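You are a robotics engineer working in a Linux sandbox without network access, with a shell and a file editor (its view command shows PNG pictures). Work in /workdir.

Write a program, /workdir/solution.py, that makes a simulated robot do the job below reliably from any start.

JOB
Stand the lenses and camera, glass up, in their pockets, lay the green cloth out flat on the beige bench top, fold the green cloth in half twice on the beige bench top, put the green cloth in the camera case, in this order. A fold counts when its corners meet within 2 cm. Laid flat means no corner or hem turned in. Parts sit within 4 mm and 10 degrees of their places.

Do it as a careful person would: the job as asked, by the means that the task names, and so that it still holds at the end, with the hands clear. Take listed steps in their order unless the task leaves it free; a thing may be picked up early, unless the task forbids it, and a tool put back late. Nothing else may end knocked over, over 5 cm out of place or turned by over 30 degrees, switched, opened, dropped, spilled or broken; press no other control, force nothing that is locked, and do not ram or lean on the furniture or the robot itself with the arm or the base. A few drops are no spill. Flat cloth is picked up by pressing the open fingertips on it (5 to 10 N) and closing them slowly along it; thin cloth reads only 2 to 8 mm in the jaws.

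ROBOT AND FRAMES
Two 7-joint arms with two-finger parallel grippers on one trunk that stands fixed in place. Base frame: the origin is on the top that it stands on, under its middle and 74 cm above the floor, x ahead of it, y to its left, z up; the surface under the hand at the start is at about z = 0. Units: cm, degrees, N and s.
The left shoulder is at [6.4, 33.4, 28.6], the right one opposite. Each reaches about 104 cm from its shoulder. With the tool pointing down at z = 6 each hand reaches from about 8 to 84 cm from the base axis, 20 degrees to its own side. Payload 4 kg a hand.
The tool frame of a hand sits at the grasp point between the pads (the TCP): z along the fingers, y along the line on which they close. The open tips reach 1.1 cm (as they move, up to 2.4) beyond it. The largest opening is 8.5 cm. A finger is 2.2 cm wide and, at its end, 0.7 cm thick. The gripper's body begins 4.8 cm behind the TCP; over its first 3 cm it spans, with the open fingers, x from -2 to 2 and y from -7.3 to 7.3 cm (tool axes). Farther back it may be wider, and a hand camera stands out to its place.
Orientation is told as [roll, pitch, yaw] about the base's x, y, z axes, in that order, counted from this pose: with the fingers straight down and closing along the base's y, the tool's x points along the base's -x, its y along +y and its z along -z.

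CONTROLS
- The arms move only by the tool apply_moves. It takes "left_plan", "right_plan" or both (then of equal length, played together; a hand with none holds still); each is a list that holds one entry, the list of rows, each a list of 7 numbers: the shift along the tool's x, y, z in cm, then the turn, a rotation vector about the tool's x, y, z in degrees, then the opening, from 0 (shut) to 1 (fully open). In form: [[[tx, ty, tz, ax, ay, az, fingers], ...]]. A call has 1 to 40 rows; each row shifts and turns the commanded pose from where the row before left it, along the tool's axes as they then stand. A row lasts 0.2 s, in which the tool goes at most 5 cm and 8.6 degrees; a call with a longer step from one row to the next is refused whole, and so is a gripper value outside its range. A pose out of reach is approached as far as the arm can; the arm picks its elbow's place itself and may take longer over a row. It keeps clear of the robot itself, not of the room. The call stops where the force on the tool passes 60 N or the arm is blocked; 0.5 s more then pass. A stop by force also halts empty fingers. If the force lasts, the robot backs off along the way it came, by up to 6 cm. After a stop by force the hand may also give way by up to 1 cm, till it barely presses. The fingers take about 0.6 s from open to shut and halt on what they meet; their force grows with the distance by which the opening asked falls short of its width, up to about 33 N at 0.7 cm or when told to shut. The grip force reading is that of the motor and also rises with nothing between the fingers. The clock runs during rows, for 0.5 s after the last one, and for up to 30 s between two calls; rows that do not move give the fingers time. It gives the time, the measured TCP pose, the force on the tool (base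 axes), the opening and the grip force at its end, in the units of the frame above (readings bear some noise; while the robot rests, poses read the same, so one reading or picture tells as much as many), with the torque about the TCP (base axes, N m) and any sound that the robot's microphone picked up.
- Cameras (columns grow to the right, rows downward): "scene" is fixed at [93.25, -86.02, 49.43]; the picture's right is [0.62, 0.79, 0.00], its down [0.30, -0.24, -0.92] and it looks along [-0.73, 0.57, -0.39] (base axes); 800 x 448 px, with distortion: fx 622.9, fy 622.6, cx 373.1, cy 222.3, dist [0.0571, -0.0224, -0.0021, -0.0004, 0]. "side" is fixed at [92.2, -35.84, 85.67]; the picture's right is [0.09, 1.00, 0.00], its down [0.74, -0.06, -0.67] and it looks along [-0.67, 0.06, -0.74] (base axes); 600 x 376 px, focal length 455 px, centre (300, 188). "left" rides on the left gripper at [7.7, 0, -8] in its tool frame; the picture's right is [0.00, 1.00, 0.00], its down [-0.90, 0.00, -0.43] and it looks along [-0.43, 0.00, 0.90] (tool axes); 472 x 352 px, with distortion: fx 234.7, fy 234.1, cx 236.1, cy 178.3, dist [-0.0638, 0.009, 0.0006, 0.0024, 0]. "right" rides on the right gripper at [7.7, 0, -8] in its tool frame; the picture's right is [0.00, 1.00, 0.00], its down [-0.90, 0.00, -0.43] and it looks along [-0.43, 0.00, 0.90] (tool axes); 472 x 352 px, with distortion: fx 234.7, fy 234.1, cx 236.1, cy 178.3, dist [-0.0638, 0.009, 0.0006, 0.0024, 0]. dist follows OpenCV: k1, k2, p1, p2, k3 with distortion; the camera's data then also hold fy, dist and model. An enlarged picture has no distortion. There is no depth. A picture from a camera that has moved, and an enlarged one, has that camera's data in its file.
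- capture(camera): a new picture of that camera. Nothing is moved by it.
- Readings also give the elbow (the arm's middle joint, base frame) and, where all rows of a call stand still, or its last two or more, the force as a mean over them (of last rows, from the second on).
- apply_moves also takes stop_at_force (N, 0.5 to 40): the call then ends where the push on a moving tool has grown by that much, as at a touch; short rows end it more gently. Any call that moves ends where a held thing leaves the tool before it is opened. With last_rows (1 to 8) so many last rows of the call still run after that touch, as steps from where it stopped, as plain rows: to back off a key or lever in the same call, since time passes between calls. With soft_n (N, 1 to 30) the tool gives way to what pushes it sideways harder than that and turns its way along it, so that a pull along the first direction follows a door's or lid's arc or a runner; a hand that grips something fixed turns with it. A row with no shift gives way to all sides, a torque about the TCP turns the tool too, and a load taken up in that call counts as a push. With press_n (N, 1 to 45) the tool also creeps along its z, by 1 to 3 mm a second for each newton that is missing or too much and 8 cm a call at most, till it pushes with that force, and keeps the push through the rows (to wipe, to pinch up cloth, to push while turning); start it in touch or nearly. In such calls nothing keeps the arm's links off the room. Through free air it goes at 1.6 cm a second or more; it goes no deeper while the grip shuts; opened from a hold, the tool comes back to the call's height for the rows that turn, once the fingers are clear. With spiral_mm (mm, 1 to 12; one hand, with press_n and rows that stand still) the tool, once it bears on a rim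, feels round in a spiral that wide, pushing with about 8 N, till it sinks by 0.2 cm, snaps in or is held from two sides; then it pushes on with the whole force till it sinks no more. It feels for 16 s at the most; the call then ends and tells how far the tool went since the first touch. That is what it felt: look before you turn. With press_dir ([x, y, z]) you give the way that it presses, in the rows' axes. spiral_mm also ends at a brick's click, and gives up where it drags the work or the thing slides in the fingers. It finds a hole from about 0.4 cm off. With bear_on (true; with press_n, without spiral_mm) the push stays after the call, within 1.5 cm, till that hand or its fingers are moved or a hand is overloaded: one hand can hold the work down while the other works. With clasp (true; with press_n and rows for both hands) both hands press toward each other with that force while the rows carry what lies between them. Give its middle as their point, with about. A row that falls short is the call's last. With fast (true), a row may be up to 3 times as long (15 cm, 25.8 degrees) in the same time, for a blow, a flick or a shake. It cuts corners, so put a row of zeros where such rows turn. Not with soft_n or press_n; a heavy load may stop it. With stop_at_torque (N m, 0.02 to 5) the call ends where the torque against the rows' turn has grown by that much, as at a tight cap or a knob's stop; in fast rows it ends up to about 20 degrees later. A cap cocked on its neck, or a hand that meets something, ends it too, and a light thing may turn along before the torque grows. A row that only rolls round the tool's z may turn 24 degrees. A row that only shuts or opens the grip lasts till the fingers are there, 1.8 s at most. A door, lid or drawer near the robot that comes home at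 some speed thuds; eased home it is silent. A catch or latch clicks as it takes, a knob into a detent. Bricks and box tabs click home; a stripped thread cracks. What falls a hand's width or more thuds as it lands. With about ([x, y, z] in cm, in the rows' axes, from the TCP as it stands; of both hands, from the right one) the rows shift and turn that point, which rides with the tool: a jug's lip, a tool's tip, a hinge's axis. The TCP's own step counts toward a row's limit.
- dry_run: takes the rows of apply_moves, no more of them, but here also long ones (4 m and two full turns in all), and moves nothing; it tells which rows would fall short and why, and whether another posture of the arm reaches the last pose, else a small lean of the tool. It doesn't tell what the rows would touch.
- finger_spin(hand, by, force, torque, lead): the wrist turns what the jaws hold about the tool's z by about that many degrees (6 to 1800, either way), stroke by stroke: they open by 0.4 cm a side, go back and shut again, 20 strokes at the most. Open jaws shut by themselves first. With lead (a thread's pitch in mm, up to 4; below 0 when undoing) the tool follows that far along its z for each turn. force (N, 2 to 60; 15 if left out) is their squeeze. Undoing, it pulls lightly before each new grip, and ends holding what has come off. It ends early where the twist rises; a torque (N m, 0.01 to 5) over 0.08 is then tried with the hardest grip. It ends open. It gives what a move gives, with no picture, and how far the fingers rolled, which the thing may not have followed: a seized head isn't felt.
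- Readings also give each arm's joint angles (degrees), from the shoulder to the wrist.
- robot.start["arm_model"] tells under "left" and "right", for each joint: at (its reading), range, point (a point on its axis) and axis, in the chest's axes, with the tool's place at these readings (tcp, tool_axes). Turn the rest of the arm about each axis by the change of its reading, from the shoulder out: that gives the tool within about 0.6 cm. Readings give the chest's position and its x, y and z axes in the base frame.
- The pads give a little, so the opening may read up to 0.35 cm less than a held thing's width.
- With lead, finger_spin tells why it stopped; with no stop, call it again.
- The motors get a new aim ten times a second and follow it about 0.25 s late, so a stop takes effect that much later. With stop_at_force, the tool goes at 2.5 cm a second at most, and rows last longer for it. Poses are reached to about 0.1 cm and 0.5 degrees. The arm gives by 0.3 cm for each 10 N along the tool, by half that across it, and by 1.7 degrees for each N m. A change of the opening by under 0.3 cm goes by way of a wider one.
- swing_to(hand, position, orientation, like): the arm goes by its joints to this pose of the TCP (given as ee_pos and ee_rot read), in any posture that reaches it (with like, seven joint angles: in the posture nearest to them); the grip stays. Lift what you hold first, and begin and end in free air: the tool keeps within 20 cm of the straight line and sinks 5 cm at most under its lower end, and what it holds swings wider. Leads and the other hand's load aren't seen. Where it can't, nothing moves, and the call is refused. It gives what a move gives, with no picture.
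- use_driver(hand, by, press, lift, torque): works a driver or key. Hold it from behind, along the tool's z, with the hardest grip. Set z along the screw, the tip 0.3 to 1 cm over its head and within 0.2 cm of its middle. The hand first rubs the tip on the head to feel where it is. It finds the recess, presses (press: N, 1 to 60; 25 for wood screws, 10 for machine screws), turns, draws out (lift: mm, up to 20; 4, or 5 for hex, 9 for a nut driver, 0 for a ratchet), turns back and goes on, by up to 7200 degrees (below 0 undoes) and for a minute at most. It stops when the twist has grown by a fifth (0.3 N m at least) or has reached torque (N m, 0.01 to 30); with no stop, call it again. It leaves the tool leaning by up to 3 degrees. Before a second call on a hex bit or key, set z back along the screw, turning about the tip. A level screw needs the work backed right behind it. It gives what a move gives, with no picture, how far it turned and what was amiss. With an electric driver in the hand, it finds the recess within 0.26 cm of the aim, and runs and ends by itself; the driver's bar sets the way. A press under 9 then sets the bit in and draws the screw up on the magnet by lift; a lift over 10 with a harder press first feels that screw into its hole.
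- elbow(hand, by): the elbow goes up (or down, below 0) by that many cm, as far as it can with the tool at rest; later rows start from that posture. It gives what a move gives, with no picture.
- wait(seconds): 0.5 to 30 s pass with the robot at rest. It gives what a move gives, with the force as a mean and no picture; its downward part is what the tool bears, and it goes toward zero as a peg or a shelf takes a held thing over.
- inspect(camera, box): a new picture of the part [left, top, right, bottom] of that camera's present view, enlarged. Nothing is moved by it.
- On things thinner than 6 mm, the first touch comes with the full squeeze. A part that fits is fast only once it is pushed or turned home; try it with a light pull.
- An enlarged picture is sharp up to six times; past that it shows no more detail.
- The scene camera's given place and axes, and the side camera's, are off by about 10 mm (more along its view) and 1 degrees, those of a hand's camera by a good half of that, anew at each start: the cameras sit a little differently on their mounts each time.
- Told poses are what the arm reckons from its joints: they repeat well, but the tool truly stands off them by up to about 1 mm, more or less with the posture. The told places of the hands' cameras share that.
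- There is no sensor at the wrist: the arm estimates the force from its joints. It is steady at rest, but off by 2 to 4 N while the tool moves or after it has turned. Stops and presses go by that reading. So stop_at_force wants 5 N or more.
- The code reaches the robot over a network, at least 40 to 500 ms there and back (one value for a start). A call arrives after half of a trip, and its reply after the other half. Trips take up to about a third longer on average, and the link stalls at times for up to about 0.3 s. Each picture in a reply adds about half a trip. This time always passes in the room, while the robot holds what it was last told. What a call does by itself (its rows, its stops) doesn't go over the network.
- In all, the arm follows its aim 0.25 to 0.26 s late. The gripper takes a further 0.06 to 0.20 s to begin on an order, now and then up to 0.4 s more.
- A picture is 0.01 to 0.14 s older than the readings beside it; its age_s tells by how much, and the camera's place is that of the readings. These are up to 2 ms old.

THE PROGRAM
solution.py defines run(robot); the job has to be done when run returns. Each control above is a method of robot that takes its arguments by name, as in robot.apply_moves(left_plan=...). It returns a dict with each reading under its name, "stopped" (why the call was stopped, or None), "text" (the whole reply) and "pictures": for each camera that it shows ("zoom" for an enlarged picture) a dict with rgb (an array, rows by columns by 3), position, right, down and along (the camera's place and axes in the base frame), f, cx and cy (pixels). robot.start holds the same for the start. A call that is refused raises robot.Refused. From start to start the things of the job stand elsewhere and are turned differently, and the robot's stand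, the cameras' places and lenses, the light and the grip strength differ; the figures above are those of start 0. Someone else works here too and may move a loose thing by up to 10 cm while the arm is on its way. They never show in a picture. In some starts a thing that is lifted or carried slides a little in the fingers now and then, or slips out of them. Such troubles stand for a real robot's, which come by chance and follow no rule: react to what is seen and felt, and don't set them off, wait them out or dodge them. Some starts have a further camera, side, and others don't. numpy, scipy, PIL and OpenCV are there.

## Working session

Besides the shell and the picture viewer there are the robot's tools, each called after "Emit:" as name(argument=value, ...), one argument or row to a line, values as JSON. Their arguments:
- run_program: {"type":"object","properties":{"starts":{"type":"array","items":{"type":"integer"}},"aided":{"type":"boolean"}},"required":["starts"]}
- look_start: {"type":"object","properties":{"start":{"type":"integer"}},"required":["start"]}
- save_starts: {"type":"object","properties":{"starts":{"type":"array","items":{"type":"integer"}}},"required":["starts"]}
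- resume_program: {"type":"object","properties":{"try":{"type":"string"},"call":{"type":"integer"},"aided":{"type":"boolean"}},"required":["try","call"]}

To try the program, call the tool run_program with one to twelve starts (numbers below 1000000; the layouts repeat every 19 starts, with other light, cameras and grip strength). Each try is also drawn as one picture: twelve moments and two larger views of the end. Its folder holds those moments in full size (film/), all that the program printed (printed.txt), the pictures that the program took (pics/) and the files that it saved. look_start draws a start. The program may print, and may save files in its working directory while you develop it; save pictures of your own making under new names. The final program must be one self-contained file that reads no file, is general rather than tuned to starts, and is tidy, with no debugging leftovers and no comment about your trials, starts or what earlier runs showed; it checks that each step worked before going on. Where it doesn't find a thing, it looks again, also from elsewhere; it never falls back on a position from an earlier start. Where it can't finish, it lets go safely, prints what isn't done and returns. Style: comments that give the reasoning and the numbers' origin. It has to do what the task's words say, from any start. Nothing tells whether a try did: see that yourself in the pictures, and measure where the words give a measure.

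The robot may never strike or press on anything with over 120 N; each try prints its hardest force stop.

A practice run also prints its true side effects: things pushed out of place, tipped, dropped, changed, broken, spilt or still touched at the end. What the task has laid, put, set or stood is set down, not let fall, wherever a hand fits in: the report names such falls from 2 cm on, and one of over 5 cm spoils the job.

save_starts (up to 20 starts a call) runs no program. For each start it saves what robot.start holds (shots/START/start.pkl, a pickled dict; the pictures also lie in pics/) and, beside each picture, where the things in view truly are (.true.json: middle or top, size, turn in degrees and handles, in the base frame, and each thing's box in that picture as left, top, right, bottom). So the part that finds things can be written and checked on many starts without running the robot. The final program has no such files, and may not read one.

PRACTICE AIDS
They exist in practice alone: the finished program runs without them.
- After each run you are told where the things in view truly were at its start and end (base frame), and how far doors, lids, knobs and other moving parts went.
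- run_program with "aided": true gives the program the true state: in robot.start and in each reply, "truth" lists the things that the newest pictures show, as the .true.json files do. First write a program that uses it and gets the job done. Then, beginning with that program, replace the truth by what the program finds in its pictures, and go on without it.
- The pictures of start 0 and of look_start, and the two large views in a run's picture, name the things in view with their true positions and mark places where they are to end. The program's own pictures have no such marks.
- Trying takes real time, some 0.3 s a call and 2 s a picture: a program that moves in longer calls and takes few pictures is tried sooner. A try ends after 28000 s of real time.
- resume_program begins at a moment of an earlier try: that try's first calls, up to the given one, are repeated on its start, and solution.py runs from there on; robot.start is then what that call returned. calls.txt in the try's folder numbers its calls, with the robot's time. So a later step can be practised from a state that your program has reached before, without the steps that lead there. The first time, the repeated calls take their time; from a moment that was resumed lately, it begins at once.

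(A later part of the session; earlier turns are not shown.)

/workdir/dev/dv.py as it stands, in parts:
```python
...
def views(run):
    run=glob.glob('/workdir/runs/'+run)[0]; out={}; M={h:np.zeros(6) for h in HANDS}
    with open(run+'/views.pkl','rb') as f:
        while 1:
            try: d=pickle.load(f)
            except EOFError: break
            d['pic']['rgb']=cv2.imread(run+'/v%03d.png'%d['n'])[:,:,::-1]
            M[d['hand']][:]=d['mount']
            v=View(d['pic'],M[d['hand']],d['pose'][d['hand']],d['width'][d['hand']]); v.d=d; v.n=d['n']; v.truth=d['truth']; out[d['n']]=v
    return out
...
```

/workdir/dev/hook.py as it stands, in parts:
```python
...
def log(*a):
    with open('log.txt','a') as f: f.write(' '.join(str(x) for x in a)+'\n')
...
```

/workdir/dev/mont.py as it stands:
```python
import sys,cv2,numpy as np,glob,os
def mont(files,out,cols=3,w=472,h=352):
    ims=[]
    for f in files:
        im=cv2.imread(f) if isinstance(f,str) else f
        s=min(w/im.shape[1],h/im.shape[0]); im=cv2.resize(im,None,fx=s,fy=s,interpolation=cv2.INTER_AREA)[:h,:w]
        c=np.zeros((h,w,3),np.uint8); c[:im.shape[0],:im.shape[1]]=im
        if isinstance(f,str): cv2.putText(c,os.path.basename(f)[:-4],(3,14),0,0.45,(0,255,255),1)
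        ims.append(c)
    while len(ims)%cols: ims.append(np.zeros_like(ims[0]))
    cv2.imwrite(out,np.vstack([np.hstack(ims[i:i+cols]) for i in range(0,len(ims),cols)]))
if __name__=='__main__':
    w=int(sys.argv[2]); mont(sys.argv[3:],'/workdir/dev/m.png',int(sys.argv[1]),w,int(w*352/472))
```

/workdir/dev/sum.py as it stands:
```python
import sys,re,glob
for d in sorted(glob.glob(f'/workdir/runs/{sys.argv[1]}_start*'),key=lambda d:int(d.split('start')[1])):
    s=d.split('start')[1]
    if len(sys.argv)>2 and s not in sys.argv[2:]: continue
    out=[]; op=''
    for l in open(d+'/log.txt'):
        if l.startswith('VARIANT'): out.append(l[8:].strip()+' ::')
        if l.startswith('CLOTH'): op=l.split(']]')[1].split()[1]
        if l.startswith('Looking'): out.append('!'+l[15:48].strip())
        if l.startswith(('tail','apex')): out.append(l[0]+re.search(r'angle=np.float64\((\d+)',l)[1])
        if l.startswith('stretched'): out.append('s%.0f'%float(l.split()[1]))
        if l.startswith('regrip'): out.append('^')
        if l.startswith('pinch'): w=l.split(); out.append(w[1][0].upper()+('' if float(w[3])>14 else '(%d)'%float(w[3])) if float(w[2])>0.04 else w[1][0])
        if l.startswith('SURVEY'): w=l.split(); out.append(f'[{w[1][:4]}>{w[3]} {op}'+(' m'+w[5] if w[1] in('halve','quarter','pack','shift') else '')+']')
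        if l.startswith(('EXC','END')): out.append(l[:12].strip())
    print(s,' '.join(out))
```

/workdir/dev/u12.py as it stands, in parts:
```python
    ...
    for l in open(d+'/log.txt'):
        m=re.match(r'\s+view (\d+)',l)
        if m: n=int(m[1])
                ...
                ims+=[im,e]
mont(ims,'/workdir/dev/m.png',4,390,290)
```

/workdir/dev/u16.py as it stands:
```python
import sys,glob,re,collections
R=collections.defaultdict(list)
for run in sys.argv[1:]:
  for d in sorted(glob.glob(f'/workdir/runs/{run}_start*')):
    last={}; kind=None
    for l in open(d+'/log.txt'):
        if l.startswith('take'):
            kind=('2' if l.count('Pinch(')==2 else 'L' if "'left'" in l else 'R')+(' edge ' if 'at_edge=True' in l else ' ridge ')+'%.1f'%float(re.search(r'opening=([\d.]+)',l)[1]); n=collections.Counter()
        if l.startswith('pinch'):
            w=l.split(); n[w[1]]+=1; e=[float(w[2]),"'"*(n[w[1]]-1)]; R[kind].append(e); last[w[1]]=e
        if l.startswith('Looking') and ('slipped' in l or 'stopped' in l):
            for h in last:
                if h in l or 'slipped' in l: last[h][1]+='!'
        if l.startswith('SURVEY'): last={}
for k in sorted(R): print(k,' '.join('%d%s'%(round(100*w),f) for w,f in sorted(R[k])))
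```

Emit:
run_program(
  starts=[62,65,74,75,76,77,78,79,80,82,83,85],
  aided=true,
)

```text
start 62: the program ran to its end; ended at 601 s after 274 calls; force stops 0; side effects: none; picture: runs/019_start62/film.png
truly, at the start (base frame, cm): silver lens middle [45.8, 10.8, 2.8], turned 53.0 degrees; black lens middle [27.7, 6.5, 3.6], turned -69.0 degrees; gold lens middle [54.3, 6.0, 2.1], turned 79.0 degrees; blue camera middle [29.8, 21.2, 2.0], turned 48.0 degrees; green cloth middle [21.8, -78.6, 2.0], its own corners [[21.3, -86.5, 0.1], [12.6, -82.6, 1.3], [27.6, -73.3, 0.3], [23.6, -85.8, 0.1]], 19% lying open; beige bench top top [16.5, -19.5, 0.0], turned 90.0 degrees; camera case top [39.9, -9.0, 1.3], turned 90.0 degrees; camera kit board middle [36.5, -4.5, 0.5], turned 90.0 degrees; camera case middle [36.5, -9.0, 2.2], turned 90.0 degrees
truly, at the end (base frame, cm): silver lens middle [24.9, -17.4, 3.6], turned 20.0 degrees; black lens middle [25.0, -11.8, 4.4], turned 179.0 degrees; gold lens middle [25.0, -6.2, 3.8], turned -47.0 degrees; blue camera middle [25.0, -0.7, 3.7], turned 91.0 degrees; green cloth middle [46.3, -30.3, 1.1], its own corners [[55.7, -37.3, 0.4], [57.4, -32.2, 0.2], [57.9, -32.4, 0.0], [50.0, -40.9, 1.6]], 26% lying open; beige bench top top [16.5, -19.5, 0.0], turned 90.0 degrees; camera case top [39.9, -9.0, 1.3], turned 90.0 degrees; camera case middle [36.5, -9.0, 2.2], turned 90.0 degrees; camera kit board middle [36.5, -4.5, 0.5], turned 90.0 degrees

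start 65: the program ran to its end; ended at 714 s after 320 calls; force stops 0; side effects: none; picture: runs/019_start65/film.png
truly, at the start (base frame, cm): silver lens middle [35.2, 43.5, 2.4], turned -64.0 degrees; black lens middle [25.1, 37.3, 3.6], turned 90.0 degrees; gold lens middle [32.8, 35.4, 3.0], turned 102.0 degrees; blue camera middle [42.6, 45.4, 1.5], turned -87.0 degrees; green cloth middle [22.5, -44.7, 1.7], its own corners [[17.1, -51.1, 0.1], [12.2, -42.0, 0.1], [34.3, -44.4, 0.1], [21.1, -51.2, 2.8]], 24% lying open; beige bench top top [16.5, 10.5, 0.0], turned 90.0 degrees; camera case top [39.9, 21.0, 1.3], turned 90.0 degrees; camera kit board middle [36.5, 25.5, 0.5], turned 90.0 degrees; camera case middle [36.5, 21.0, 2.2], turned 90.0 degrees
truly, at the end (base frame, cm): silver lens middle [25.0, 12.7, 3.6], turned -141.0 degrees; black lens middle [25.0, 18.2, 4.4], turned 81.0 degrees; gold lens middle [25.0, 23.8, 3.8], turned 125.0 degrees; blue camera middle [25.0, 29.4, 3.7], turned -90.0 degrees; green cloth middle [31.8, -33.2, 0.2], its own corners [[18.8, -17.8, 2.6], [21.8, -48.9, 0.9], [49.7, -49.8, 0.3], [45.6, -14.6, 0.1]], 82% lying open; beige bench top top [16.5, 10.5, 0.0], turned 90.0 degrees; camera case top [39.9, 21.0, 1.3], turned 90.0 degrees; camera case middle [36.5, 21.0, 2.2], turned 90.0 degrees; camera kit board middle [36.5, 25.5, 0.5], turned 90.0 degrees

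start 74: the program ran to its end; ended at 486 s after 181 calls; force stops 0; side effects: none; picture: runs/019_start74/film.png
truly, at the start (base frame, cm): silver lens middle [40.3, 7.3, 2.8], turned 90.0 degrees; black lens middle [34.3, 9.9, 3.6], turned -171.0 degrees; gold lens middle [51.9, 13.7, 2.1], turned 24.0 degrees; blue camera middle [44.2, 17.3, 2.0], turned 12.0 degrees; green cloth middle [23.0, -74.4, 2.1], its own corners [[22.8, -83.0, 0.1], [13.1, -77.3, 0.7], [31.6, -66.2, 0.1], [26.5, -80.3, 0.4]], 24% lying open; beige bench top top [16.5, -19.5, 0.0], turned 90.0 degrees; camera case top [39.9, -9.0, 1.3], turned 90.0 degrees; camera kit board middle [36.5, -4.5, 0.5], turned 90.0 degrees; camera case middle [36.5, -9.0, 2.2], turned 90.0 degrees
truly, at the end (base frame, cm): silver lens middle [40.3, 7.3, 2.8], turned 90.0 degrees; black lens middle [34.3, 9.9, 3.6], turned -171.0 degrees; gold lens middle [51.9, 13.7, 2.1], turned 24.0 degrees; blue camera middle [44.2, 17.3, 2.0], turned 12.0 degrees; green cloth middle [24.3, -41.6, 2.2], its own corners [[18.6, -44.8, 0.1], [31.0, -34.8, 3.4], [29.5, -31.9, 0.1], [23.5, -45.6, 0.1]], 17% lying open; beige bench top top [16.5, -19.5, 0.0], turned 90.0 degrees; camera case top [39.9, -9.0, 1.3], turned 90.0 degrees; camera kit board middle [36.5, -4.5, 0.5], turned 90.0 degrees; camera case middle [36.5, -9.0, 2.2], turned 90.0 degrees

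start 75: the program ran to its end; ended at 509 s after 220 calls; force stops 0; side effects: none; picture: runs/019_start75/film.png
truly, at the start (base frame, cm): silver lens middle [40.3, 37.3, 2.8], turned 90.0 degrees; black lens middle [46.7, 45.3, 1.4], turned -180.0 degrees; gold lens middle [35.1, 37.3, 3.0], turned 41.0 degrees; blue camera middle [24.5, 47.5, 2.0], turned -60.0 degrees; green cloth middle [18.5, -43.6, 1.7], its own corners [[18.5, -52.7, 0.1], [9.2, -46.3, 0.4], [28.7, -39.9, 0.1], [20.5, -50.8, 0.1]], 25% lying open; beige bench top top [16.5, 10.5, 0.0], turned 90.0 degrees; camera case top [39.9, 21.0, 1.3], turned 90.0 degrees; camera kit board middle [36.5, 25.5, 0.5], turned 90.0 degrees; camera case middle [36.5, 21.0, 2.2], turned 90.0 degrees
truly, at the end (base frame, cm): silver lens middle [40.3, 37.3, 2.8], turned 90.0 degrees; black lens middle [46.7, 45.3, 1.4], turned -180.0 degrees; gold lens middle [35.1, 37.3, 3.0], turned 41.0 degrees; blue camera middle [24.5, 47.5, 2.0], turned -60.0 degrees; green cloth middle [43.3, -19.5, 0.5], its own corners [[60.2, -16.6, -8.0], [46.6, -26.4, 1.4], [20.7, -18.3, 3.6], [53.4, -22.1, 2.1]], 30% lying open; beige bench top top [16.5, 10.5, 0.0], turned 90.0 degrees; camera case top [39.9, 21.0, 1.3], turned 90.0 degrees; camera case middle [36.5, 21.0, 2.2], turned 90.0 degrees; camera kit board middle [36.5, 25.5, 0.5], turned 90.0 degrees

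start 76: the program ran to its end; ended at 557 s after 234 calls; force stops 0; side effects: none; picture: runs/019_start76/film.png
truly, at the start (base frame, cm): silver lens middle [45.5, 8.2, 2.8], turned -157.0 degrees; black lens middle [30.3, 17.3, 2.7], turned -10.0 degrees; gold lens middle [51.9, 5.3, 3.0], turned 37.0 degrees; blue camera middle [50.6, 14.5, 2.0], turned 2.0 degrees; green cloth middle [27.1, -67.5, 1.6], its own corners [[22.1, -74.5, 0.1], [18.0, -68.2, 0.1], [40.0, -69.1, 0.1], [25.6, -75.7, 0.1]], 27% lying open; beige bench top top [16.5, -19.5, 0.0], turned 90.0 degrees; camera case top [39.9, -9.0, 1.3], turned 90.0 degrees; camera kit board middle [36.5, -4.5, 0.5], turned 90.0 degrees; camera case middle [36.5, -9.0, 2.2], turned 90.0 degrees
truly, at the end (base frame, cm): silver lens middle [45.5, 8.2, 2.8], turned -157.0 degrees; black lens middle [30.3, 17.3, 2.7], turned -10.0 degrees; gold lens middle [51.9, 5.3, 3.0], turned 37.0 degrees; blue camera middle [50.6, 14.5, 2.0], turned 2.0 degrees; green cloth middle [36.5, -41.8, 0.2], its own corners [[54.5, -59.1, 0.1], [21.7, -57.7, 2.9], [22.4, -27.1, 1.9], [52.3, -24.3, 1.2]], 91% lying open; beige bench top top [16.5, -19.5, 0.0], turned 90.0 degrees; camera case top [39.9, -9.0, 1.3], turned 90.0 degrees; camera kit board middle [36.5, -4.5, 0.5], turned 90.0 degrees; camera case middle [36.5, -9.0, 2.2], turned 90.0 degrees

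start 77: the program ran to its end; ended at 584 s after 252 calls; force stops 0; side effects: none; picture: runs/019_start77/film.png
truly, at the start (base frame, cm): silver lens middle [51.8, 7.2, 2.8], turned 45.0 degrees; black lens middle [33.1, 8.6, 3.6], turned 64.0 degrees; gold lens middle [43.8, 23.5, 2.1], turned -167.0 degrees; blue camera middle [40.0, 14.5, 2.0], turned 169.0 degrees; green cloth middle [28.1, -77.1, 1.7], its own corners [[29.9, -85.4, 0.1], [19.5, -80.7, 0.2], [36.5, -66.8, 0.1], [33.5, -82.6, 0.1]], 23% lying open; beige bench top top [16.5, -19.5, 0.0], turned 90.0 degrees; camera case top [39.9, -9.0, 1.3], turned 90.0 degrees; camera kit board middle [36.5, -4.5, 0.5], turned 90.0 degrees; camera case middle [36.5, -9.0, 2.2], turned 90.0 degrees
truly, at the end (base frame, cm): silver lens middle [51.8, 7.2, 2.8], turned 45.0 degrees; black lens middle [33.1, 8.6, 3.6], turned 64.0 degrees; gold lens middle [43.8, 23.5, 2.1], turned -167.0 degrees; blue camera middle [40.0, 14.5, 2.0], turned 169.0 degrees; green cloth middle [36.9, -42.1, 0.2], its own corners [[20.6, -58.3, 2.5], [54.4, -58.4, 0.1], [53.3, -23.6, 0.1], [22.6, -26.2, 0.5]], 92% lying open; beige bench top top [16.5, -19.5, 0.0], turned 90.0 degrees; camera case top [39.9, -9.0, 1.3], turned 90.0 degrees; camera kit board middle [36.5, -4.5, 0.5], turned 90.0 degrees; camera case middle [36.5, -9.0, 2.2], turned 90.0 degrees

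start 78: the program ran to its end; ended at 484 s after 207 calls; force stops 0; side effects: none; picture: runs/019_start78/film.png
truly, at the start (base frame, cm): silver lens middle [42.5, 14.3, 1.9], turned -89.0 degrees; black lens middle [38.0, 8.0, 3.6], turned -99.0 degrees; gold lens middle [54.9, 10.7, 2.1], turned 26.0 degrees; blue camera middle [34.6, 19.2, 2.0], turned 90.0 degrees; green cloth middle [24.6, -73.0, 1.5], its own corners [[24.4, -80.4, 0.1], [15.1, -78.6, 0.1], [33.2, -68.0, 0.1], [28.7, -79.7, 0.2]], 25% lying open; beige bench top top [16.5, -19.5, 0.0], turned 90.0 degrees; camera case top [39.9, -9.0, 1.3], turned 90.0 degrees; camera kit board middle [36.5, -4.5, 0.5], turned 90.0 degrees; camera case middle [36.5, -9.0, 2.2], turned 90.0 degrees
truly, at the end (base frame, cm): silver lens middle [42.5, 14.3, 1.9], turned -89.0 degrees; black lens middle [38.0, 8.0, 3.6], turned -99.0 degrees; gold lens middle [54.9, 10.7, 2.1], turned 26.0 degrees; blue camera middle [34.6, 19.2, 2.0], turned 90.0 degrees; green cloth middle [39.6, -8.6, 1.6], its own corners [[48.6, -16.4, 2.0], [47.4, -17.0, 2.4], [48.1, -17.2, 1.5], [47.7, -14.9, 1.7]], 26% lying open; beige bench top top [16.5, -19.5, 0.0], turned 90.0 degrees; camera case top [39.9, -9.0, 1.3], turned 90.0 degrees; camera kit board middle [36.5, -4.5, 0.5], turned 90.0 degrees; camera case middle [36.5, -9.0, 2.2], turned 90.0 degrees

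start 79: the program ran to its end; ended at 458 s after 196 calls; force stops 0; side effects: none; picture: runs/019_start79/film.png
truly, at the start (base frame, cm): silver lens middle [53.9, 49.9, 1.9], turned -162.0 degrees; black lens middle [36.7, 40.5, 3.6], turned -156.0 degrees; gold lens middle [31.6, 35.6, 3.0], turned 71.0 degrees; blue camera middle [42.8, 44.6, 2.4], turned -61.0 degrees; green cloth middle [23.2, -37.6, 2.0], its own corners [[19.7, -47.1, 0.1], [14.1, -37.3, 0.2], [32.0, -37.2, 0.1], [25.2, -44.0, 0.1]], 22% lying open; beige bench top top [16.5, 10.5, 0.0], turned 90.0 degrees; camera case top [39.9, 21.0, 1.3], turned 90.0 degrees; camera case middle [36.5, 21.0, 2.2], turned 90.0 degrees; camera kit board middle [36.5, 25.5, 0.5], turned 90.0 degrees
truly, at the end (base frame, cm): silver lens middle [53.9, 49.9, 1.9], turned -162.0 degrees; black lens middle [36.7, 40.5, 3.6], turned -156.0 degrees; gold lens middle [31.6, 35.6, 3.0], turned 71.0 degrees; blue camera middle [42.8, 44.6, 2.4], turned -61.0 degrees; green cloth middle [36.3, -32.7, 0.1], its own corners [[51.9, -13.7, 0.5], [17.6, -17.8, 0.5], [20.2, -51.3, 0.2], [55.3, -49.1, 0.1]], 99% lying open; beige bench top top [16.5, 10.5, 0.0], turned 90.0 degrees; camera case top [39.9, 21.0, 1.3], turned 90.0 degrees; camera case middle [36.5, 21.0, 2.2], turned 90.0 degrees; camera kit board middle [36.5, 25.5, 0.5], turned 90.0 degrees

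start 80: the program ran to its end; ended at 525 s after 222 calls; force stops 0; side effects: none; picture: runs/019_start80/film.png
truly, at the start (base frame, cm): silver lens middle [51.7, 13.4, 2.4], turned 142.0 degrees; black lens middle [29.2, 6.0, 3.6], turned -3.0 degrees; gold lens middle [33.8, 15.3, 1.1], turned -179.0 degrees; blue camera middle [26.1, 21.8, 2.0], turned -97.0 degrees; green cloth middle [26.1, -71.9, 1.7], its own corners [[26.2, -82.3, 0.1], [17.0, -76.5, 0.1], [33.8, -69.0, 0.1], [29.9, -76.2, 0.2]], 22% lying open; beige bench top top [16.5, -19.5, 0.0], turned 90.0 degrees; camera case top [39.9, -9.0, 1.3], turned 90.0 degrees; camera kit board middle [36.5, -4.5, 0.5], turned 90.0 degrees; camera case middle [36.5, -9.0, 2.2], turned 90.0 degrees
truly, at the end (base frame, cm): silver lens middle [51.7, 13.4, 2.4], turned 142.0 degrees; black lens middle [29.2, 6.0, 3.6], turned -3.0 degrees; gold lens middle [33.8, 15.3, 1.1], turned -179.0 degrees; blue camera middle [26.1, 21.8, 2.0], turned -97.0 degrees; green cloth middle [33.5, -42.7, 0.2], its own corners [[52.0, -58.9, 0.1], [23.4, -59.0, 0.3], [20.5, -25.8, 1.0], [47.4, -24.5, 0.8]], 86% lying open; beige bench top top [16.5, -19.5, 0.0], turned 90.0 degrees; camera case top [39.9, -9.0, 1.3], turned 90.0 degrees; camera kit board middle [36.5, -4.5, 0.5], turned 90.0 degrees; camera case middle [36.5, -9.0, 2.2], turned 90.0 degrees

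start 82: the program ran to its end; ended at 505 s after 196 calls; force stops 0; side effects: none; picture: runs/019_start82/film.png
truly, at the start (base frame, cm): silver lens middle [44.6, 14.4, 1.9], turned 19.0 degrees; black lens middle [51.6, 14.8, 1.4], turned -175.0 degrees; gold lens middle [33.3, 14.7, 1.1], turned -179.0 degrees; blue camera middle [55.5, 5.9, 2.0], turned 180.0 degrees; green cloth middle [28.1, -74.6, 1.9], its own corners [[26.9, -81.3, 0.1], [18.8, -74.3, 0.1], [39.7, -71.5, 0.1], [30.5, -81.5, 0.2]], 22% lying open; beige bench top top [16.5, -19.5, 0.0], turned 90.0 degrees; camera case top [39.9, -9.0, 1.3], turned 90.0 degrees; camera kit board middle [36.5, -4.5, 0.5], turned 90.0 degrees; camera case middle [36.5, -9.0, 2.2], turned 90.0 degrees
truly, at the end (base frame, cm): silver lens middle [44.6, 14.4, 1.9], turned 19.0 degrees; black lens middle [51.6, 14.8, 1.4], turned -175.0 degrees; gold lens middle [33.3, 14.7, 1.1], turned -179.0 degrees; blue camera middle [55.5, 5.9, 2.0], turned 180.0 degrees; green cloth middle [34.4, -41.4, 0.2], its own corners [[53.9, -56.4, 0.1], [47.1, -23.5, 0.4], [18.1, -25.9, 2.0], [23.7, -57.8, 1.1]], 84% lying open; beige bench top top [16.5, -19.5, 0.0], turned 90.0 degrees; camera case top [39.9, -9.0, 1.3], turned 90.0 degrees; camera kit board middle [36.5, -4.5, 0.5], turned 90.0 degrees; camera case middle [36.5, -9.0, 2.2], turned 90.0 degrees

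start 83: the program ran to its end; ended at 485 s after 195 calls; force stops 0; side effects: none; picture: runs/019_start83/film.png
truly, at the start (base frame, cm): silver lens middle [48.7, 40.1, 2.8], turned -154.0 degrees; black lens middle [21.4, 36.6, 3.6], turned -179.0 degrees; gold lens middle [40.2, 41.5, 3.0], turned -92.0 degrees; blue camera middle [35.6, 39.5, 2.9], turned -159.0 degrees; green cloth middle [28.6, -42.7, 1.8], its own corners [[27.4, -50.4, 0.1], [19.2, -44.1, 0.3], [39.7, -37.8, 0.1], [30.5, -50.1, 0.2]], 26% lying open; beige bench top top [16.5, 10.5, 0.0], turned 90.0 degrees; camera case top [39.9, 21.0, 1.3], turned 90.0 degrees; camera kit board middle [36.5, 25.5, 0.5], turned 90.0 degrees; camera case middle [36.5, 21.0, 2.2], turned 90.0 degrees
truly, at the end (base frame, cm): silver lens middle [48.7, 40.1, 2.8], turned -154.0 degrees; black lens middle [21.4, 36.6, 3.6], turned -179.0 degrees; gold lens middle [40.2, 41.5, 3.0], turned -92.0 degrees; blue camera middle [35.6, 39.5, 2.9], turned -159.0 degrees; green cloth middle [39.7, 21.8, 1.6], its own corners [[48.9, 13.8, 2.8], [48.1, 13.9, 1.4], [47.9, 13.2, 1.4], [46.8, 14.0, 2.0]], 25% lying open; beige bench top top [16.5, 10.5, 0.0], turned 90.0 degrees; camera case top [39.9, 21.0, 1.3], turned 90.0 degrees; camera kit board middle [36.5, 25.5, 0.5], turned 90.0 degrees; camera case middle [36.5, 21.0, 2.2], turned 90.0 degrees

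start 85: the program ran to its end; ended at 496 s after 211 calls; force stops 0; side effects: none; picture: runs/019_start85/film.png
truly, at the start (base frame, cm): silver lens middle [40.1, 47.8, 1.9], turned 0.0 degrees; black lens middle [35.3, 44.7, 1.4], turned 0.0 degrees; gold lens middle [36.4, 54.1, 2.1], turned 20.0 degrees; blue camera middle [55.5, 36.3, 2.4], turned -109.0 degrees; green cloth middle [24.8, -38.3, 1.6], its own corners [[21.4, -46.1, 0.1], [14.0, -38.5, 1.0], [39.0, -30.8, 0.1], [25.1, -45.9, 0.3]], 28% lying open; beige bench top top [16.5, 10.5, 0.0], turned 90.0 degrees; camera case top [39.9, 21.0, 1.3], turned 90.0 degrees; camera kit board middle [36.5, 25.5, 0.5], turned 90.0 degrees; camera case middle [36.5, 21.0, 2.2], turned 90.0 degrees
truly, at the end (base frame, cm): silver lens middle [40.1, 47.8, 1.9], turned 0.0 degrees; black lens middle [35.3, 44.7, 1.4], turned 0.0 degrees; gold lens middle [36.4, 54.1, 2.1], turned 20.0 degrees; blue camera middle [55.5, 36.3, 2.4], turned -109.0 degrees; green cloth middle [34.2, -32.9, 0.2], its own corners [[22.9, -20.6, 3.0], [47.6, -19.0, 0.1], [53.8, -47.3, 1.3], [23.8, -50.6, 1.2]], 78% lying open; beige bench top top [16.5, 10.5, 0.0], turned 90.0 degrees; camera case top [39.9, 21.0, 1.3], turned 90.0 degrees; camera case middle [36.5, 21.0, 2.2], turned 90.0 degrees; camera kit board middle [36.5, 25.5, 0.5], turned 90.0 degrees
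```

```bash
cd /workdir/dev; export OMP_NUM_THREADS=1; python3 sum.py 019; python3 u14.py 019 quarter; python3 u14.py 019 pack; python3 u16.py 019
```

```text
62 [heap>0 0.19] R t97 L ^ L s39 a101 R s29 [shak>0 0.75] R t77 L s38 a111 R s30 [shak>0 0.93] l R L [lay_>1 0.97] L R [halv>2 0.51 m1.7] 3.3 :: R L [quar>0 0.26 m11.7]
65 !the blue camera isn't where it wa [heap>0 0.24] R t90 t87 L s39 a110 R s31 [shak>0 0.87] ^ L R [lay_>0 0.89] l R ^ l ^ L [lay_>1 0.99] L R [halv>2 0.51 m0.4] 2.4 :: ^ R ^ L [quar>0 0.29 m15.2] ^ R t90 ^ L s39 a116 R s29 [shak>0 0.82]
74 [heap>0 0.24] ^ R t94 L s39 a110 R s31 [shak>0 0.94] ^ ^ ^ L r ^ R [lay_>1 0.97] L R [halv>2 0.51 m2.6] 2.4 :: ^ ^ R ^ L [quar>0 0.28 m15.8] ^ R t113 L !stopped in row 13 (left hand): th [shak>0 0.17]
75 [heap>0 0.25] R t87 t93 L L s39 a109 R s30 [shak>0 0.92] l R L [lay_>1 0.97] L R [halv>2 0.51 m2.3] 3.3 :: R ^ L [quar>3 0.27 m3.2] 2.8 :: ^ ^ L R [pack>4 0.26 m1.9] ^ R(3) t113 L s39 !the cloth has slipped out. [shak>0 0.3]
76 [heap>0 0.27] R t95 L s39 a110 R s31 [shak>0 0.99] ^ ^ L r ^ L R !the left hand fell short of its a [lay_>0 0.97] L R [lay_>1 0.98] L R [halv>2 0.51 m1.7] 2.4 :: R L [quar>3 0.26 m5.2] 3.4 :: ^ ^ L R [pack>0 0.26 m3.6] R t103 L s39 a113 R s31 [shak>0 0.91]
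77 [heap>0 0.23] R t93 t95 l ^ l ^ l l !the fingers get no firm hold of t [shak>0 0.27] R t121 t95 t95 ^ L s39 a110 ^ R s30 [shak>0 0.48] R t48 ^ L s39 a106 ^ R s30 [shak>1 0.97] L R [halv>2 0.5 m0.4] 3.3 :: r L !the cloth has slipped out. [quar>0 0.15 m10.4] ^ R t101 L s39 a109 ^ R s31 [shak>0 0.92]
78 [heap>0 0.25] R t77 t80 L s39 a96 R s31 [shak>0 0.93] l r L r R [lay_>0 0.98] L R [lay_>1 0.98] ^ L R [halv>2 0.51 m1.7] 2.4 :: R L [quar>3 0.27 m3.1] 2.8 :: ^ ^ ^ L R ^ L [pack>4 0.26 m2.3]
79 [heap>0 0.22] ^ R t94 L s39 a110 R s31 [shak>1 0.98] L R [halv>2 0.51 m1.3] 3.3 :: R ^ L [quar>3 0.27 m3.0] 2.8 :: ^ L R [pack>4 0.26 m2.7] R t126 L s39 a100 R s31 [shak>0 0.99]
80 [heap>0 0.22] R t97 l L s39 a106 R s31 [shak>0 0.98] L r R R [lay_>1 0.98] L R [halv>2 0.51 m1.8] 2.4 :: R L [quar>3 0.24 m2.7] 3.4 :: ^ ^ L R [pack>4 0.25 m2.0] R t100 L s39 a117 R s31 [shak>0 0.86]
82 [heap>0 0.22] R t93 t94 l l L s39 a109 R s30 [shak>0 0.89] l R L [lay_>1 0.97] L R [halv>2 0.5 m2.6] 2.4 :: R ^ L [quar>0 0.28 m10.9] R t83 ^ L s39 a109 R s31 [shak>0 0.84]
83 [heap>0 0.26] R t95 L s39 a111 R s31 [shak>0 0.86] ^ L R [lay_>0 0.89] ^ L R [lay_>1 0.98] L R [halv>2 0.51 m1.4] 3.3 :: ^ R ^ L [quar>3 0.26 m3.3] 2.8 :: ^ ^ L R [pack>4 0.25 m2.3]
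85 [heap>0 0.28] R t95 t94 l l L s39 a112 R s31 [shak>1 0.97] L R [halv>2 0.51 m0.7] 3.3 :: R ^ L [quar>0 0.28 m9.2] ^ ^ R t102 ^ ^ L s39 a135 !the lowest point wasn't the next [shak>0 0.66] R t66 L s38 a99 R s30 [shak>0 0.78]
62 halve top-bottom L [-0.3 -0.3] R [-1.6  0.3] {'r': '0.2', 'l': '0.29'}
      hang  len [ 14.3  19.5  20.3  13.1] along [ 1.1 -9.1 -8.1  0.8]
      down  len [ 15.5  17.4  18.0   9.6] along [ 0.1 -4.8 -4.6  3.5]
      out   len [ 15.7  17.5  18.0   9.6] along [-3.8 -8.8 -8.6 -0.5]
      laid  len [ 18.8  20.8  21.3  12.8] along [-1.9 -6.9 -6.6  1.3] -> 11.7
65 halve top-bottom L [ 0.3  0.0] R [ 0.2  0.3] {'r': '0.16', 'l': '0.29'}
      hang  len [ 15.8  20.5  18.2  15.4] along [-3.6 -9.5 -8.6 -0.9]
      down  len [ 15.9  19.3  16.7  13.2] along [ -0.9 -11.6  -6.8   2.1]
      out   len [ 16.1  19.3  16.7  13.4] along [ -5.2 -15.8 -10.9  -1.9]
      laid  len [ 18.7  22.4  19.6  15.7] along [ -2.3 -12.8  -8.1   0.8] -> 15.2
74 halve top-bottom L [-0.2 -0.3] R [-2.3 -0.6] {'r': '0.2', 'l': '0.32'}
      hang  len [ 14.8  19.4  19.8  13.8] along [ 1.5 -9.6 -9.9  0.2]
      down  len [ 15.5  18.4  18.5   9.4] along [ 0.7 -9.3 -8.1  3.6]
      out   len [ 15.6  18.4  18.6   9.4] along [ -3.4 -13.4 -12.3  -0.4]
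      laid  len [ 19.6  21.5  21.8  13.8] along [ -2.4 -12.6 -11.6   1.1] -> 15.8
75 halve top-bottom L [-0.4 -0.2] R [-2.1 -0.1] {'r': '0.15', 'l': '1.18'}
      hang  len [ 14.9  16.4  17.1  14.2] along [ 3.9  0.5 -1.7  0.5]
      down  len [ 15.2  14.9  14.8  12.2] along [ 3.6  3.4  1.1  2.4]
      out   len [ 14.9  14.8  14.6  11.9] along [-0.4 -0.7 -2.9 -1.6]
      laid  len [ 18.4  18.4  18.0  15.4] along [ 0.1 -0.2 -2.4 -0.9] -> 3.2
76 halve top-bottom L [-0.0 -0.2] R [-1.4 -0.4] {'r': '0.2', 'l': '0.24'}
      hang  len [ 14.3  16.4  15.9  14.3] along [ 1.0 -2.0 -0.0  0.2]
      down  len [ 14.3  14.9  12.8  10.6] along [ 1.9  0.8  3.0  3.3]
      out   len [ 14.5  15.1  13.0  10.7] along [-2.2 -3.3 -1.1 -0.7]
      laid  len [ 18.6  19.0  17.2  14.8] along [-1.7 -2.8 -0.5  0.2] -> 5.2
77 halve top-bottom L [ 0.3 -0.3] R [-0.1  0.4] {'r': '0.0', 'l': '0.33'}
      pinch len [ 15.9  16.3  16.7  16.8] along [-0.0  0.2 -1.1 -0.8]
      laid  len [  9.7  10.4   7.3   4.2] along [-12.1 -11.6  -5.1  -3.4] -> 10.4
78 halve top-bottom L [ 1.5 -0.9] R [ 0.4 -0.2] {'r': '0.18', 'l': '0.33'}
      hang  len [ 15.0  16.6  15.6  15.7] along [-1.7 -0.6 -0.2  0.5]
      down  len [ 13.9  15.1  12.7  13.2] along [ 0.2  1.5  2.3  3.1]
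      out   len [ 14.2  15.4  12.9  13.3] along [-3.8 -2.5 -1.7 -0.8]
      laid  len [ 17.1  18.2  15.8  16.1] along [-1.4 -0.1  0.6  1.5] -> 3.1
79 halve top-bottom L [ 0.2  0.2] R [ 1.0  0.8] {'r': '0.2', 'l': '0.29'}
      hang  len [ 14.0  16.5  15.1  15.4] along [ 1.6 -0.2  0.4  1.9]
      down  len [ 14.5  15.3  13.0  13.1] along [ 1.5  1.1  1.8  3.0]
      out   len [ 14.8  15.4  13.1  13.1] along [-2.5 -3.0 -2.2 -0.9]
      laid  len [ 17.9  18.3  16.1  16.1] along [-0.8 -1.2 -0.4  0.8] -> 3.0
80 halve top-bottom L [-0.3 -0.0] R [-1.7 -0.3] {'r': '0.2', 'l': '0.24'}
      hang  len [ 14.1  14.2  17.1  14.5] along [ 1.7  0.7 -1.6 -0.6]
      down  len [ 14.0  13.5  14.3  11.9] along [ 2.0  1.8  1.1  2.0]
      out   len [ 14.2  13.7  14.5  12.1] along [-2.3 -2.4 -3.2 -2.2]
      laid  len [ 17.8  17.3  18.0  15.6] along [-1.1 -1.2 -2.0 -0.9] -> 2.7
82 halve top-bottom L [ 0.4  2.4] R [-1.4 -0.4] {'r': '0.2', 'l': '0.25'}
      hang  len [ 13.5  19.1  19.1  14.5] along [ 1.1 -8.4 -6.9 -0.6]
      down  len [ 14.1  17.7  16.8  12.1] along [ 2.1 -6.5 -4.6  2.6]
      out   len [ 14.3  17.7  16.8  12.0] along [ -1.9 -10.4  -8.6  -1.3]
      laid  len [ 18.0  21.2  20.4  15.6] along [-0.6 -9.1 -7.3  0.2] -> 10.9
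83 halve top-bottom L [ 1.3 -0.4] R [ 0.2  0.2] {'r': '0.15', 'l': '0.3'}
      hang  len [ 14.4  17.6  15.6  15.3] along [-0.9 -0.7 -0.3  0.5]
      down  len [ 13.5  15.3  12.9  12.9] along [ 1.0  1.0  2.1  2.5]
      out   len [ 13.7  15.6  13.1  13.1] along [-3.1 -3.1 -2.0 -1.6]
      laid  len [ 16.8  18.7  16.0  16.1] along [-0.8 -0.8  0.4  0.8] -> 3.3
85 halve top-bottom L [ 0.6 -0.1] R [ 0.6  0.4] {'r': '0.15', 'l': '0.28'}
      hang  len [ 15.0  20.7  18.5  16.3] along [ -2.6 -10.9  -7.4  -1.1]
      down  len [ 14.2  19.4  16.8  14.4] along [ 0.5 -6.9 -5.6  0.7]
      out   len [ 14.3  19.5  16.9  14.4] along [ -3.6 -11.0  -9.7  -3.4]
      laid  len [ 17.2  22.5  19.8  17.2] along [-1.0 -8.3 -7.1 -0.8] -> 9.2
75 laid  len [ 18.4  18.4  18.0  15.4] along [ 0.1 -0.2 -2.4 -0.9] -> 3.2 {'r': '0.23', 'l': '0.23'}
      hang  len [ 16.2  16.8  16.6  16.0] along [ 2.0  1.3 -0.1  0.4]
      hang  len [ 16.1  16.8  16.6  16.0] along [ 2.0  1.3 -0.1  0.3]
      laid  len [ 17.9  18.1  17.8  17.8] along [-0.3 -0.6 -2.2 -1.9] -> 1.9
76 laid  len [ 18.6  19.0  17.2  14.8] along [-1.7 -2.8 -0.5  0.2] -> 5.2 {'r': '0.33', 'l': '0.29'}
      hang  len [ 15.6  15.9  15.2  14.3] along [-0.3 -1.0  1.5  1.7]
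      hang  len [ 15.6  15.9  15.3  14.3] along [-0.3 -1.0  1.7  1.7]
      laid  len [ 18.0  18.4  16.6  16.1] along [-1.6 -2.1  0.4  0.7] -> 3.6
78 laid  len [ 17.1  18.2  15.8  16.1] along [-1.4 -0.1  0.6  1.5] -> 3.1 {'r': '0.3', 'l': '0.3'}
      hang  len [ 15.3  16.4  15.7  16.4] along [-0.3  1.4  2.1  2.0]
      hang  len [ 15.3  16.5  15.7  16.4] along [-0.3  1.5  2.2  1.9]
      laid  len [ 17.0  17.8  16.6  17.3] along [-1.3  0.2  0.8  1.0] -> 2.3
79 laid  len [ 17.9  18.3  16.1  16.1] along [-0.8 -1.2 -0.4  0.8] -> 3.0 {'r': '0.23', 'l': '0.29'}
      hang  len [ 16.3  16.2  15.5  15.8] along [ 1.2  1.4  1.1  2.9]
      hang  len [ 16.3  16.4  15.6  15.8] along [ 1.2  1.3  1.0  2.9]
      laid  len [ 17.8  17.5  16.4  16.5] along [-0.5 -0.3  0.0  1.6] -> 2.7
80 laid  len [ 17.8  17.3  18.0  15.6] along [-1.1 -1.2 -2.0 -0.9] -> 2.7 {'r': '0.28', 'l': '0.28'}
      hang  len [ 14.2  14.3  16.5  14.5] along [ 1.2  1.1 -0.5  1.1]
      hang  len [ 14.1  14.2  16.3  14.4] along [ 1.3  1.1 -0.6  1.0]
      laid  len [ 17.4  17.2  18.5  17.0] along [-0.3 -0.8 -1.7 -0.7] -> 2.0
83 laid  len [ 16.8  18.7  16.0  16.1] along [-0.8 -0.8  0.4  0.8] -> 3.3 {'r': '0.27', 'l': '0.27'}
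      hang  len [ 13.8  16.3  15.7  15.7] along [ 1.6  2.0  2.0  3.0]
      hang  len [ 13.8  16.4  15.8  15.7] along [ 1.8  2.0  2.0  3.0]
      laid  len [ 15.7  17.8  17.0  16.8] along [-0.0  0.3  0.2  0.8] -> 2.3
2 edge 3.6 0 0 0 0 0 0 0 0 0' 0' 4 11 12' 15 15 15 15 15 15 15 15 15' 15' 16 16 16 16 16 16' 17 18'' 19 20 20' 20' 20' 20'' 20'' 392'
2 edge 4.2 23 23 23 27 27 29 30 30' 89
2 edge 4.8 28 28 29 33
2 ridge 3.5 15 15 18 18 19 19 19 20 20 20 20 20 20 20 20 20 20 20 20 20 20 20 20 20
2 ridge 6.0 0! 15 15 15 16 18 20 20 20 20 20 20 24 24 25 28 29 29 29 30 32 33 33! 118
L edge 4.4 0 0 0 0 0' 0' 0' 0'' 0''' 11 12 15 15 15 15 15 15 15! 15' 15'' 15'' 16 16 16 16 16 16' 16' 17 17! 20 20 20 20 24
R edge 4.4 15 15 15 15 15 16 16 16 16 16 16 16 16 16 19 19 19 20 20 20 20 20 20 20 20 20 20 20 20 20 20 20 20 20 20 20 56
R ridge 3.2 15 15 15 16 16 16 16 19! 20
```

```bash
cd /workdir/dev && cat > u17.py <<'E'
# the views after a log key
from dv import *
import re
key,a,b=sys.argv[1],int(sys.argv[2]),int(sys.argv[3]); ims=[]
for s in sys.argv[5:]:
    d=f'/workdir/runs/{sys.argv[4]}_start{s}'
    for l in open(d+'/log.txt'):
        m=re.match(r'\s+view (\d+)',l)
        if m: n=int(m[1])
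        if l.startswith(key):
            for k in range(a,b+1):
                im=cv2.imread(d+'/v%03d.png'%(n+k))
                if im is None: im=np.zeros((30,40,3),np.uint8)
                im=cv2.resize(im,(390,290),interpolation=cv2.INTER_AREA); cv2.putText(im,s,(5,20),0,.7,(0,0,255),2); ims.append(im)
c=b-a+1; c=c if c>2 else 4
mont(ims,'/workdir/dev/m.png',c,390,290)
E
python3 u17.py MOUTH 1 4 019 62 65 77 79 85
```

```text
(no output)
```

View /workdir/dev/m.png

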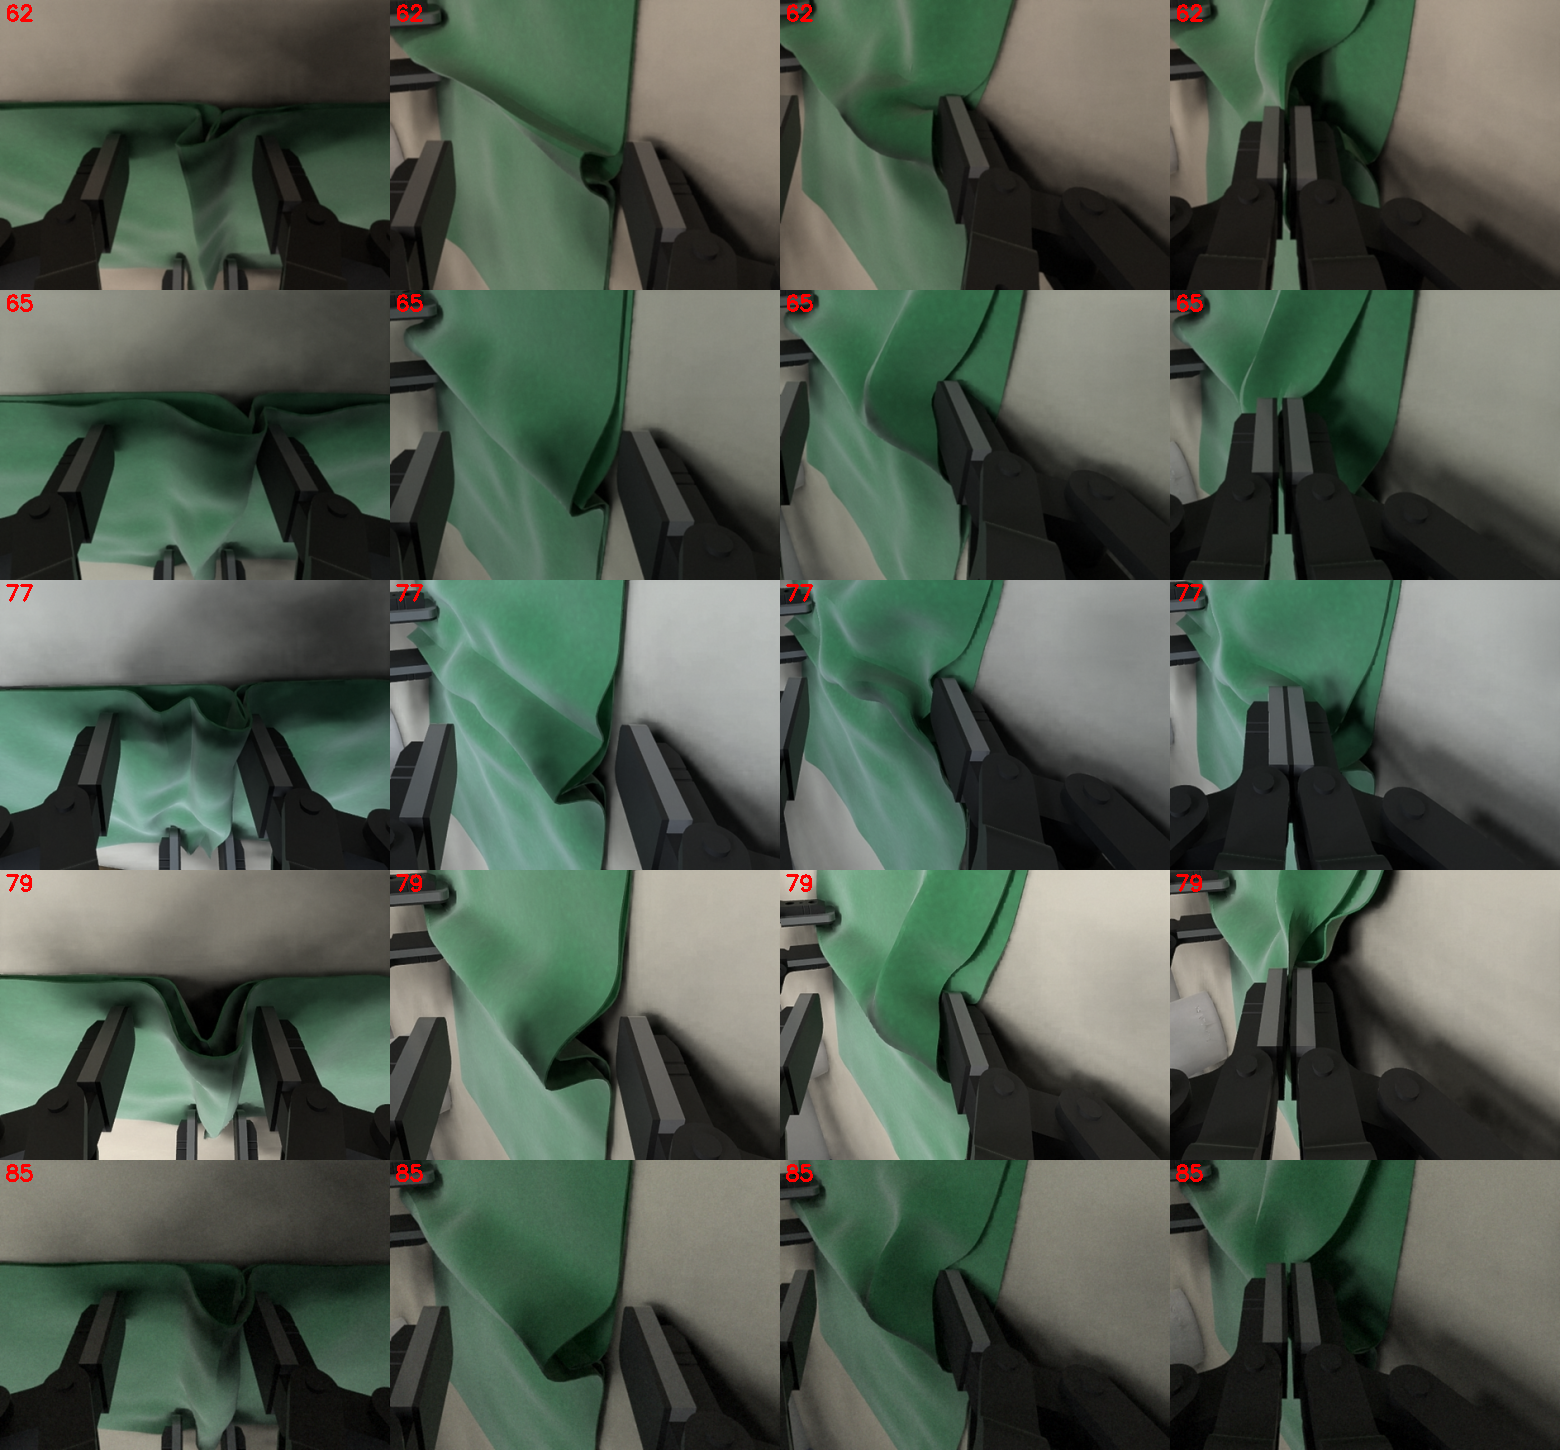

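```bash
cd /workdir/dev && python3 u17.py MOUTH 1 4 019 75 76 78 80 83
```

```text
(no output)
```

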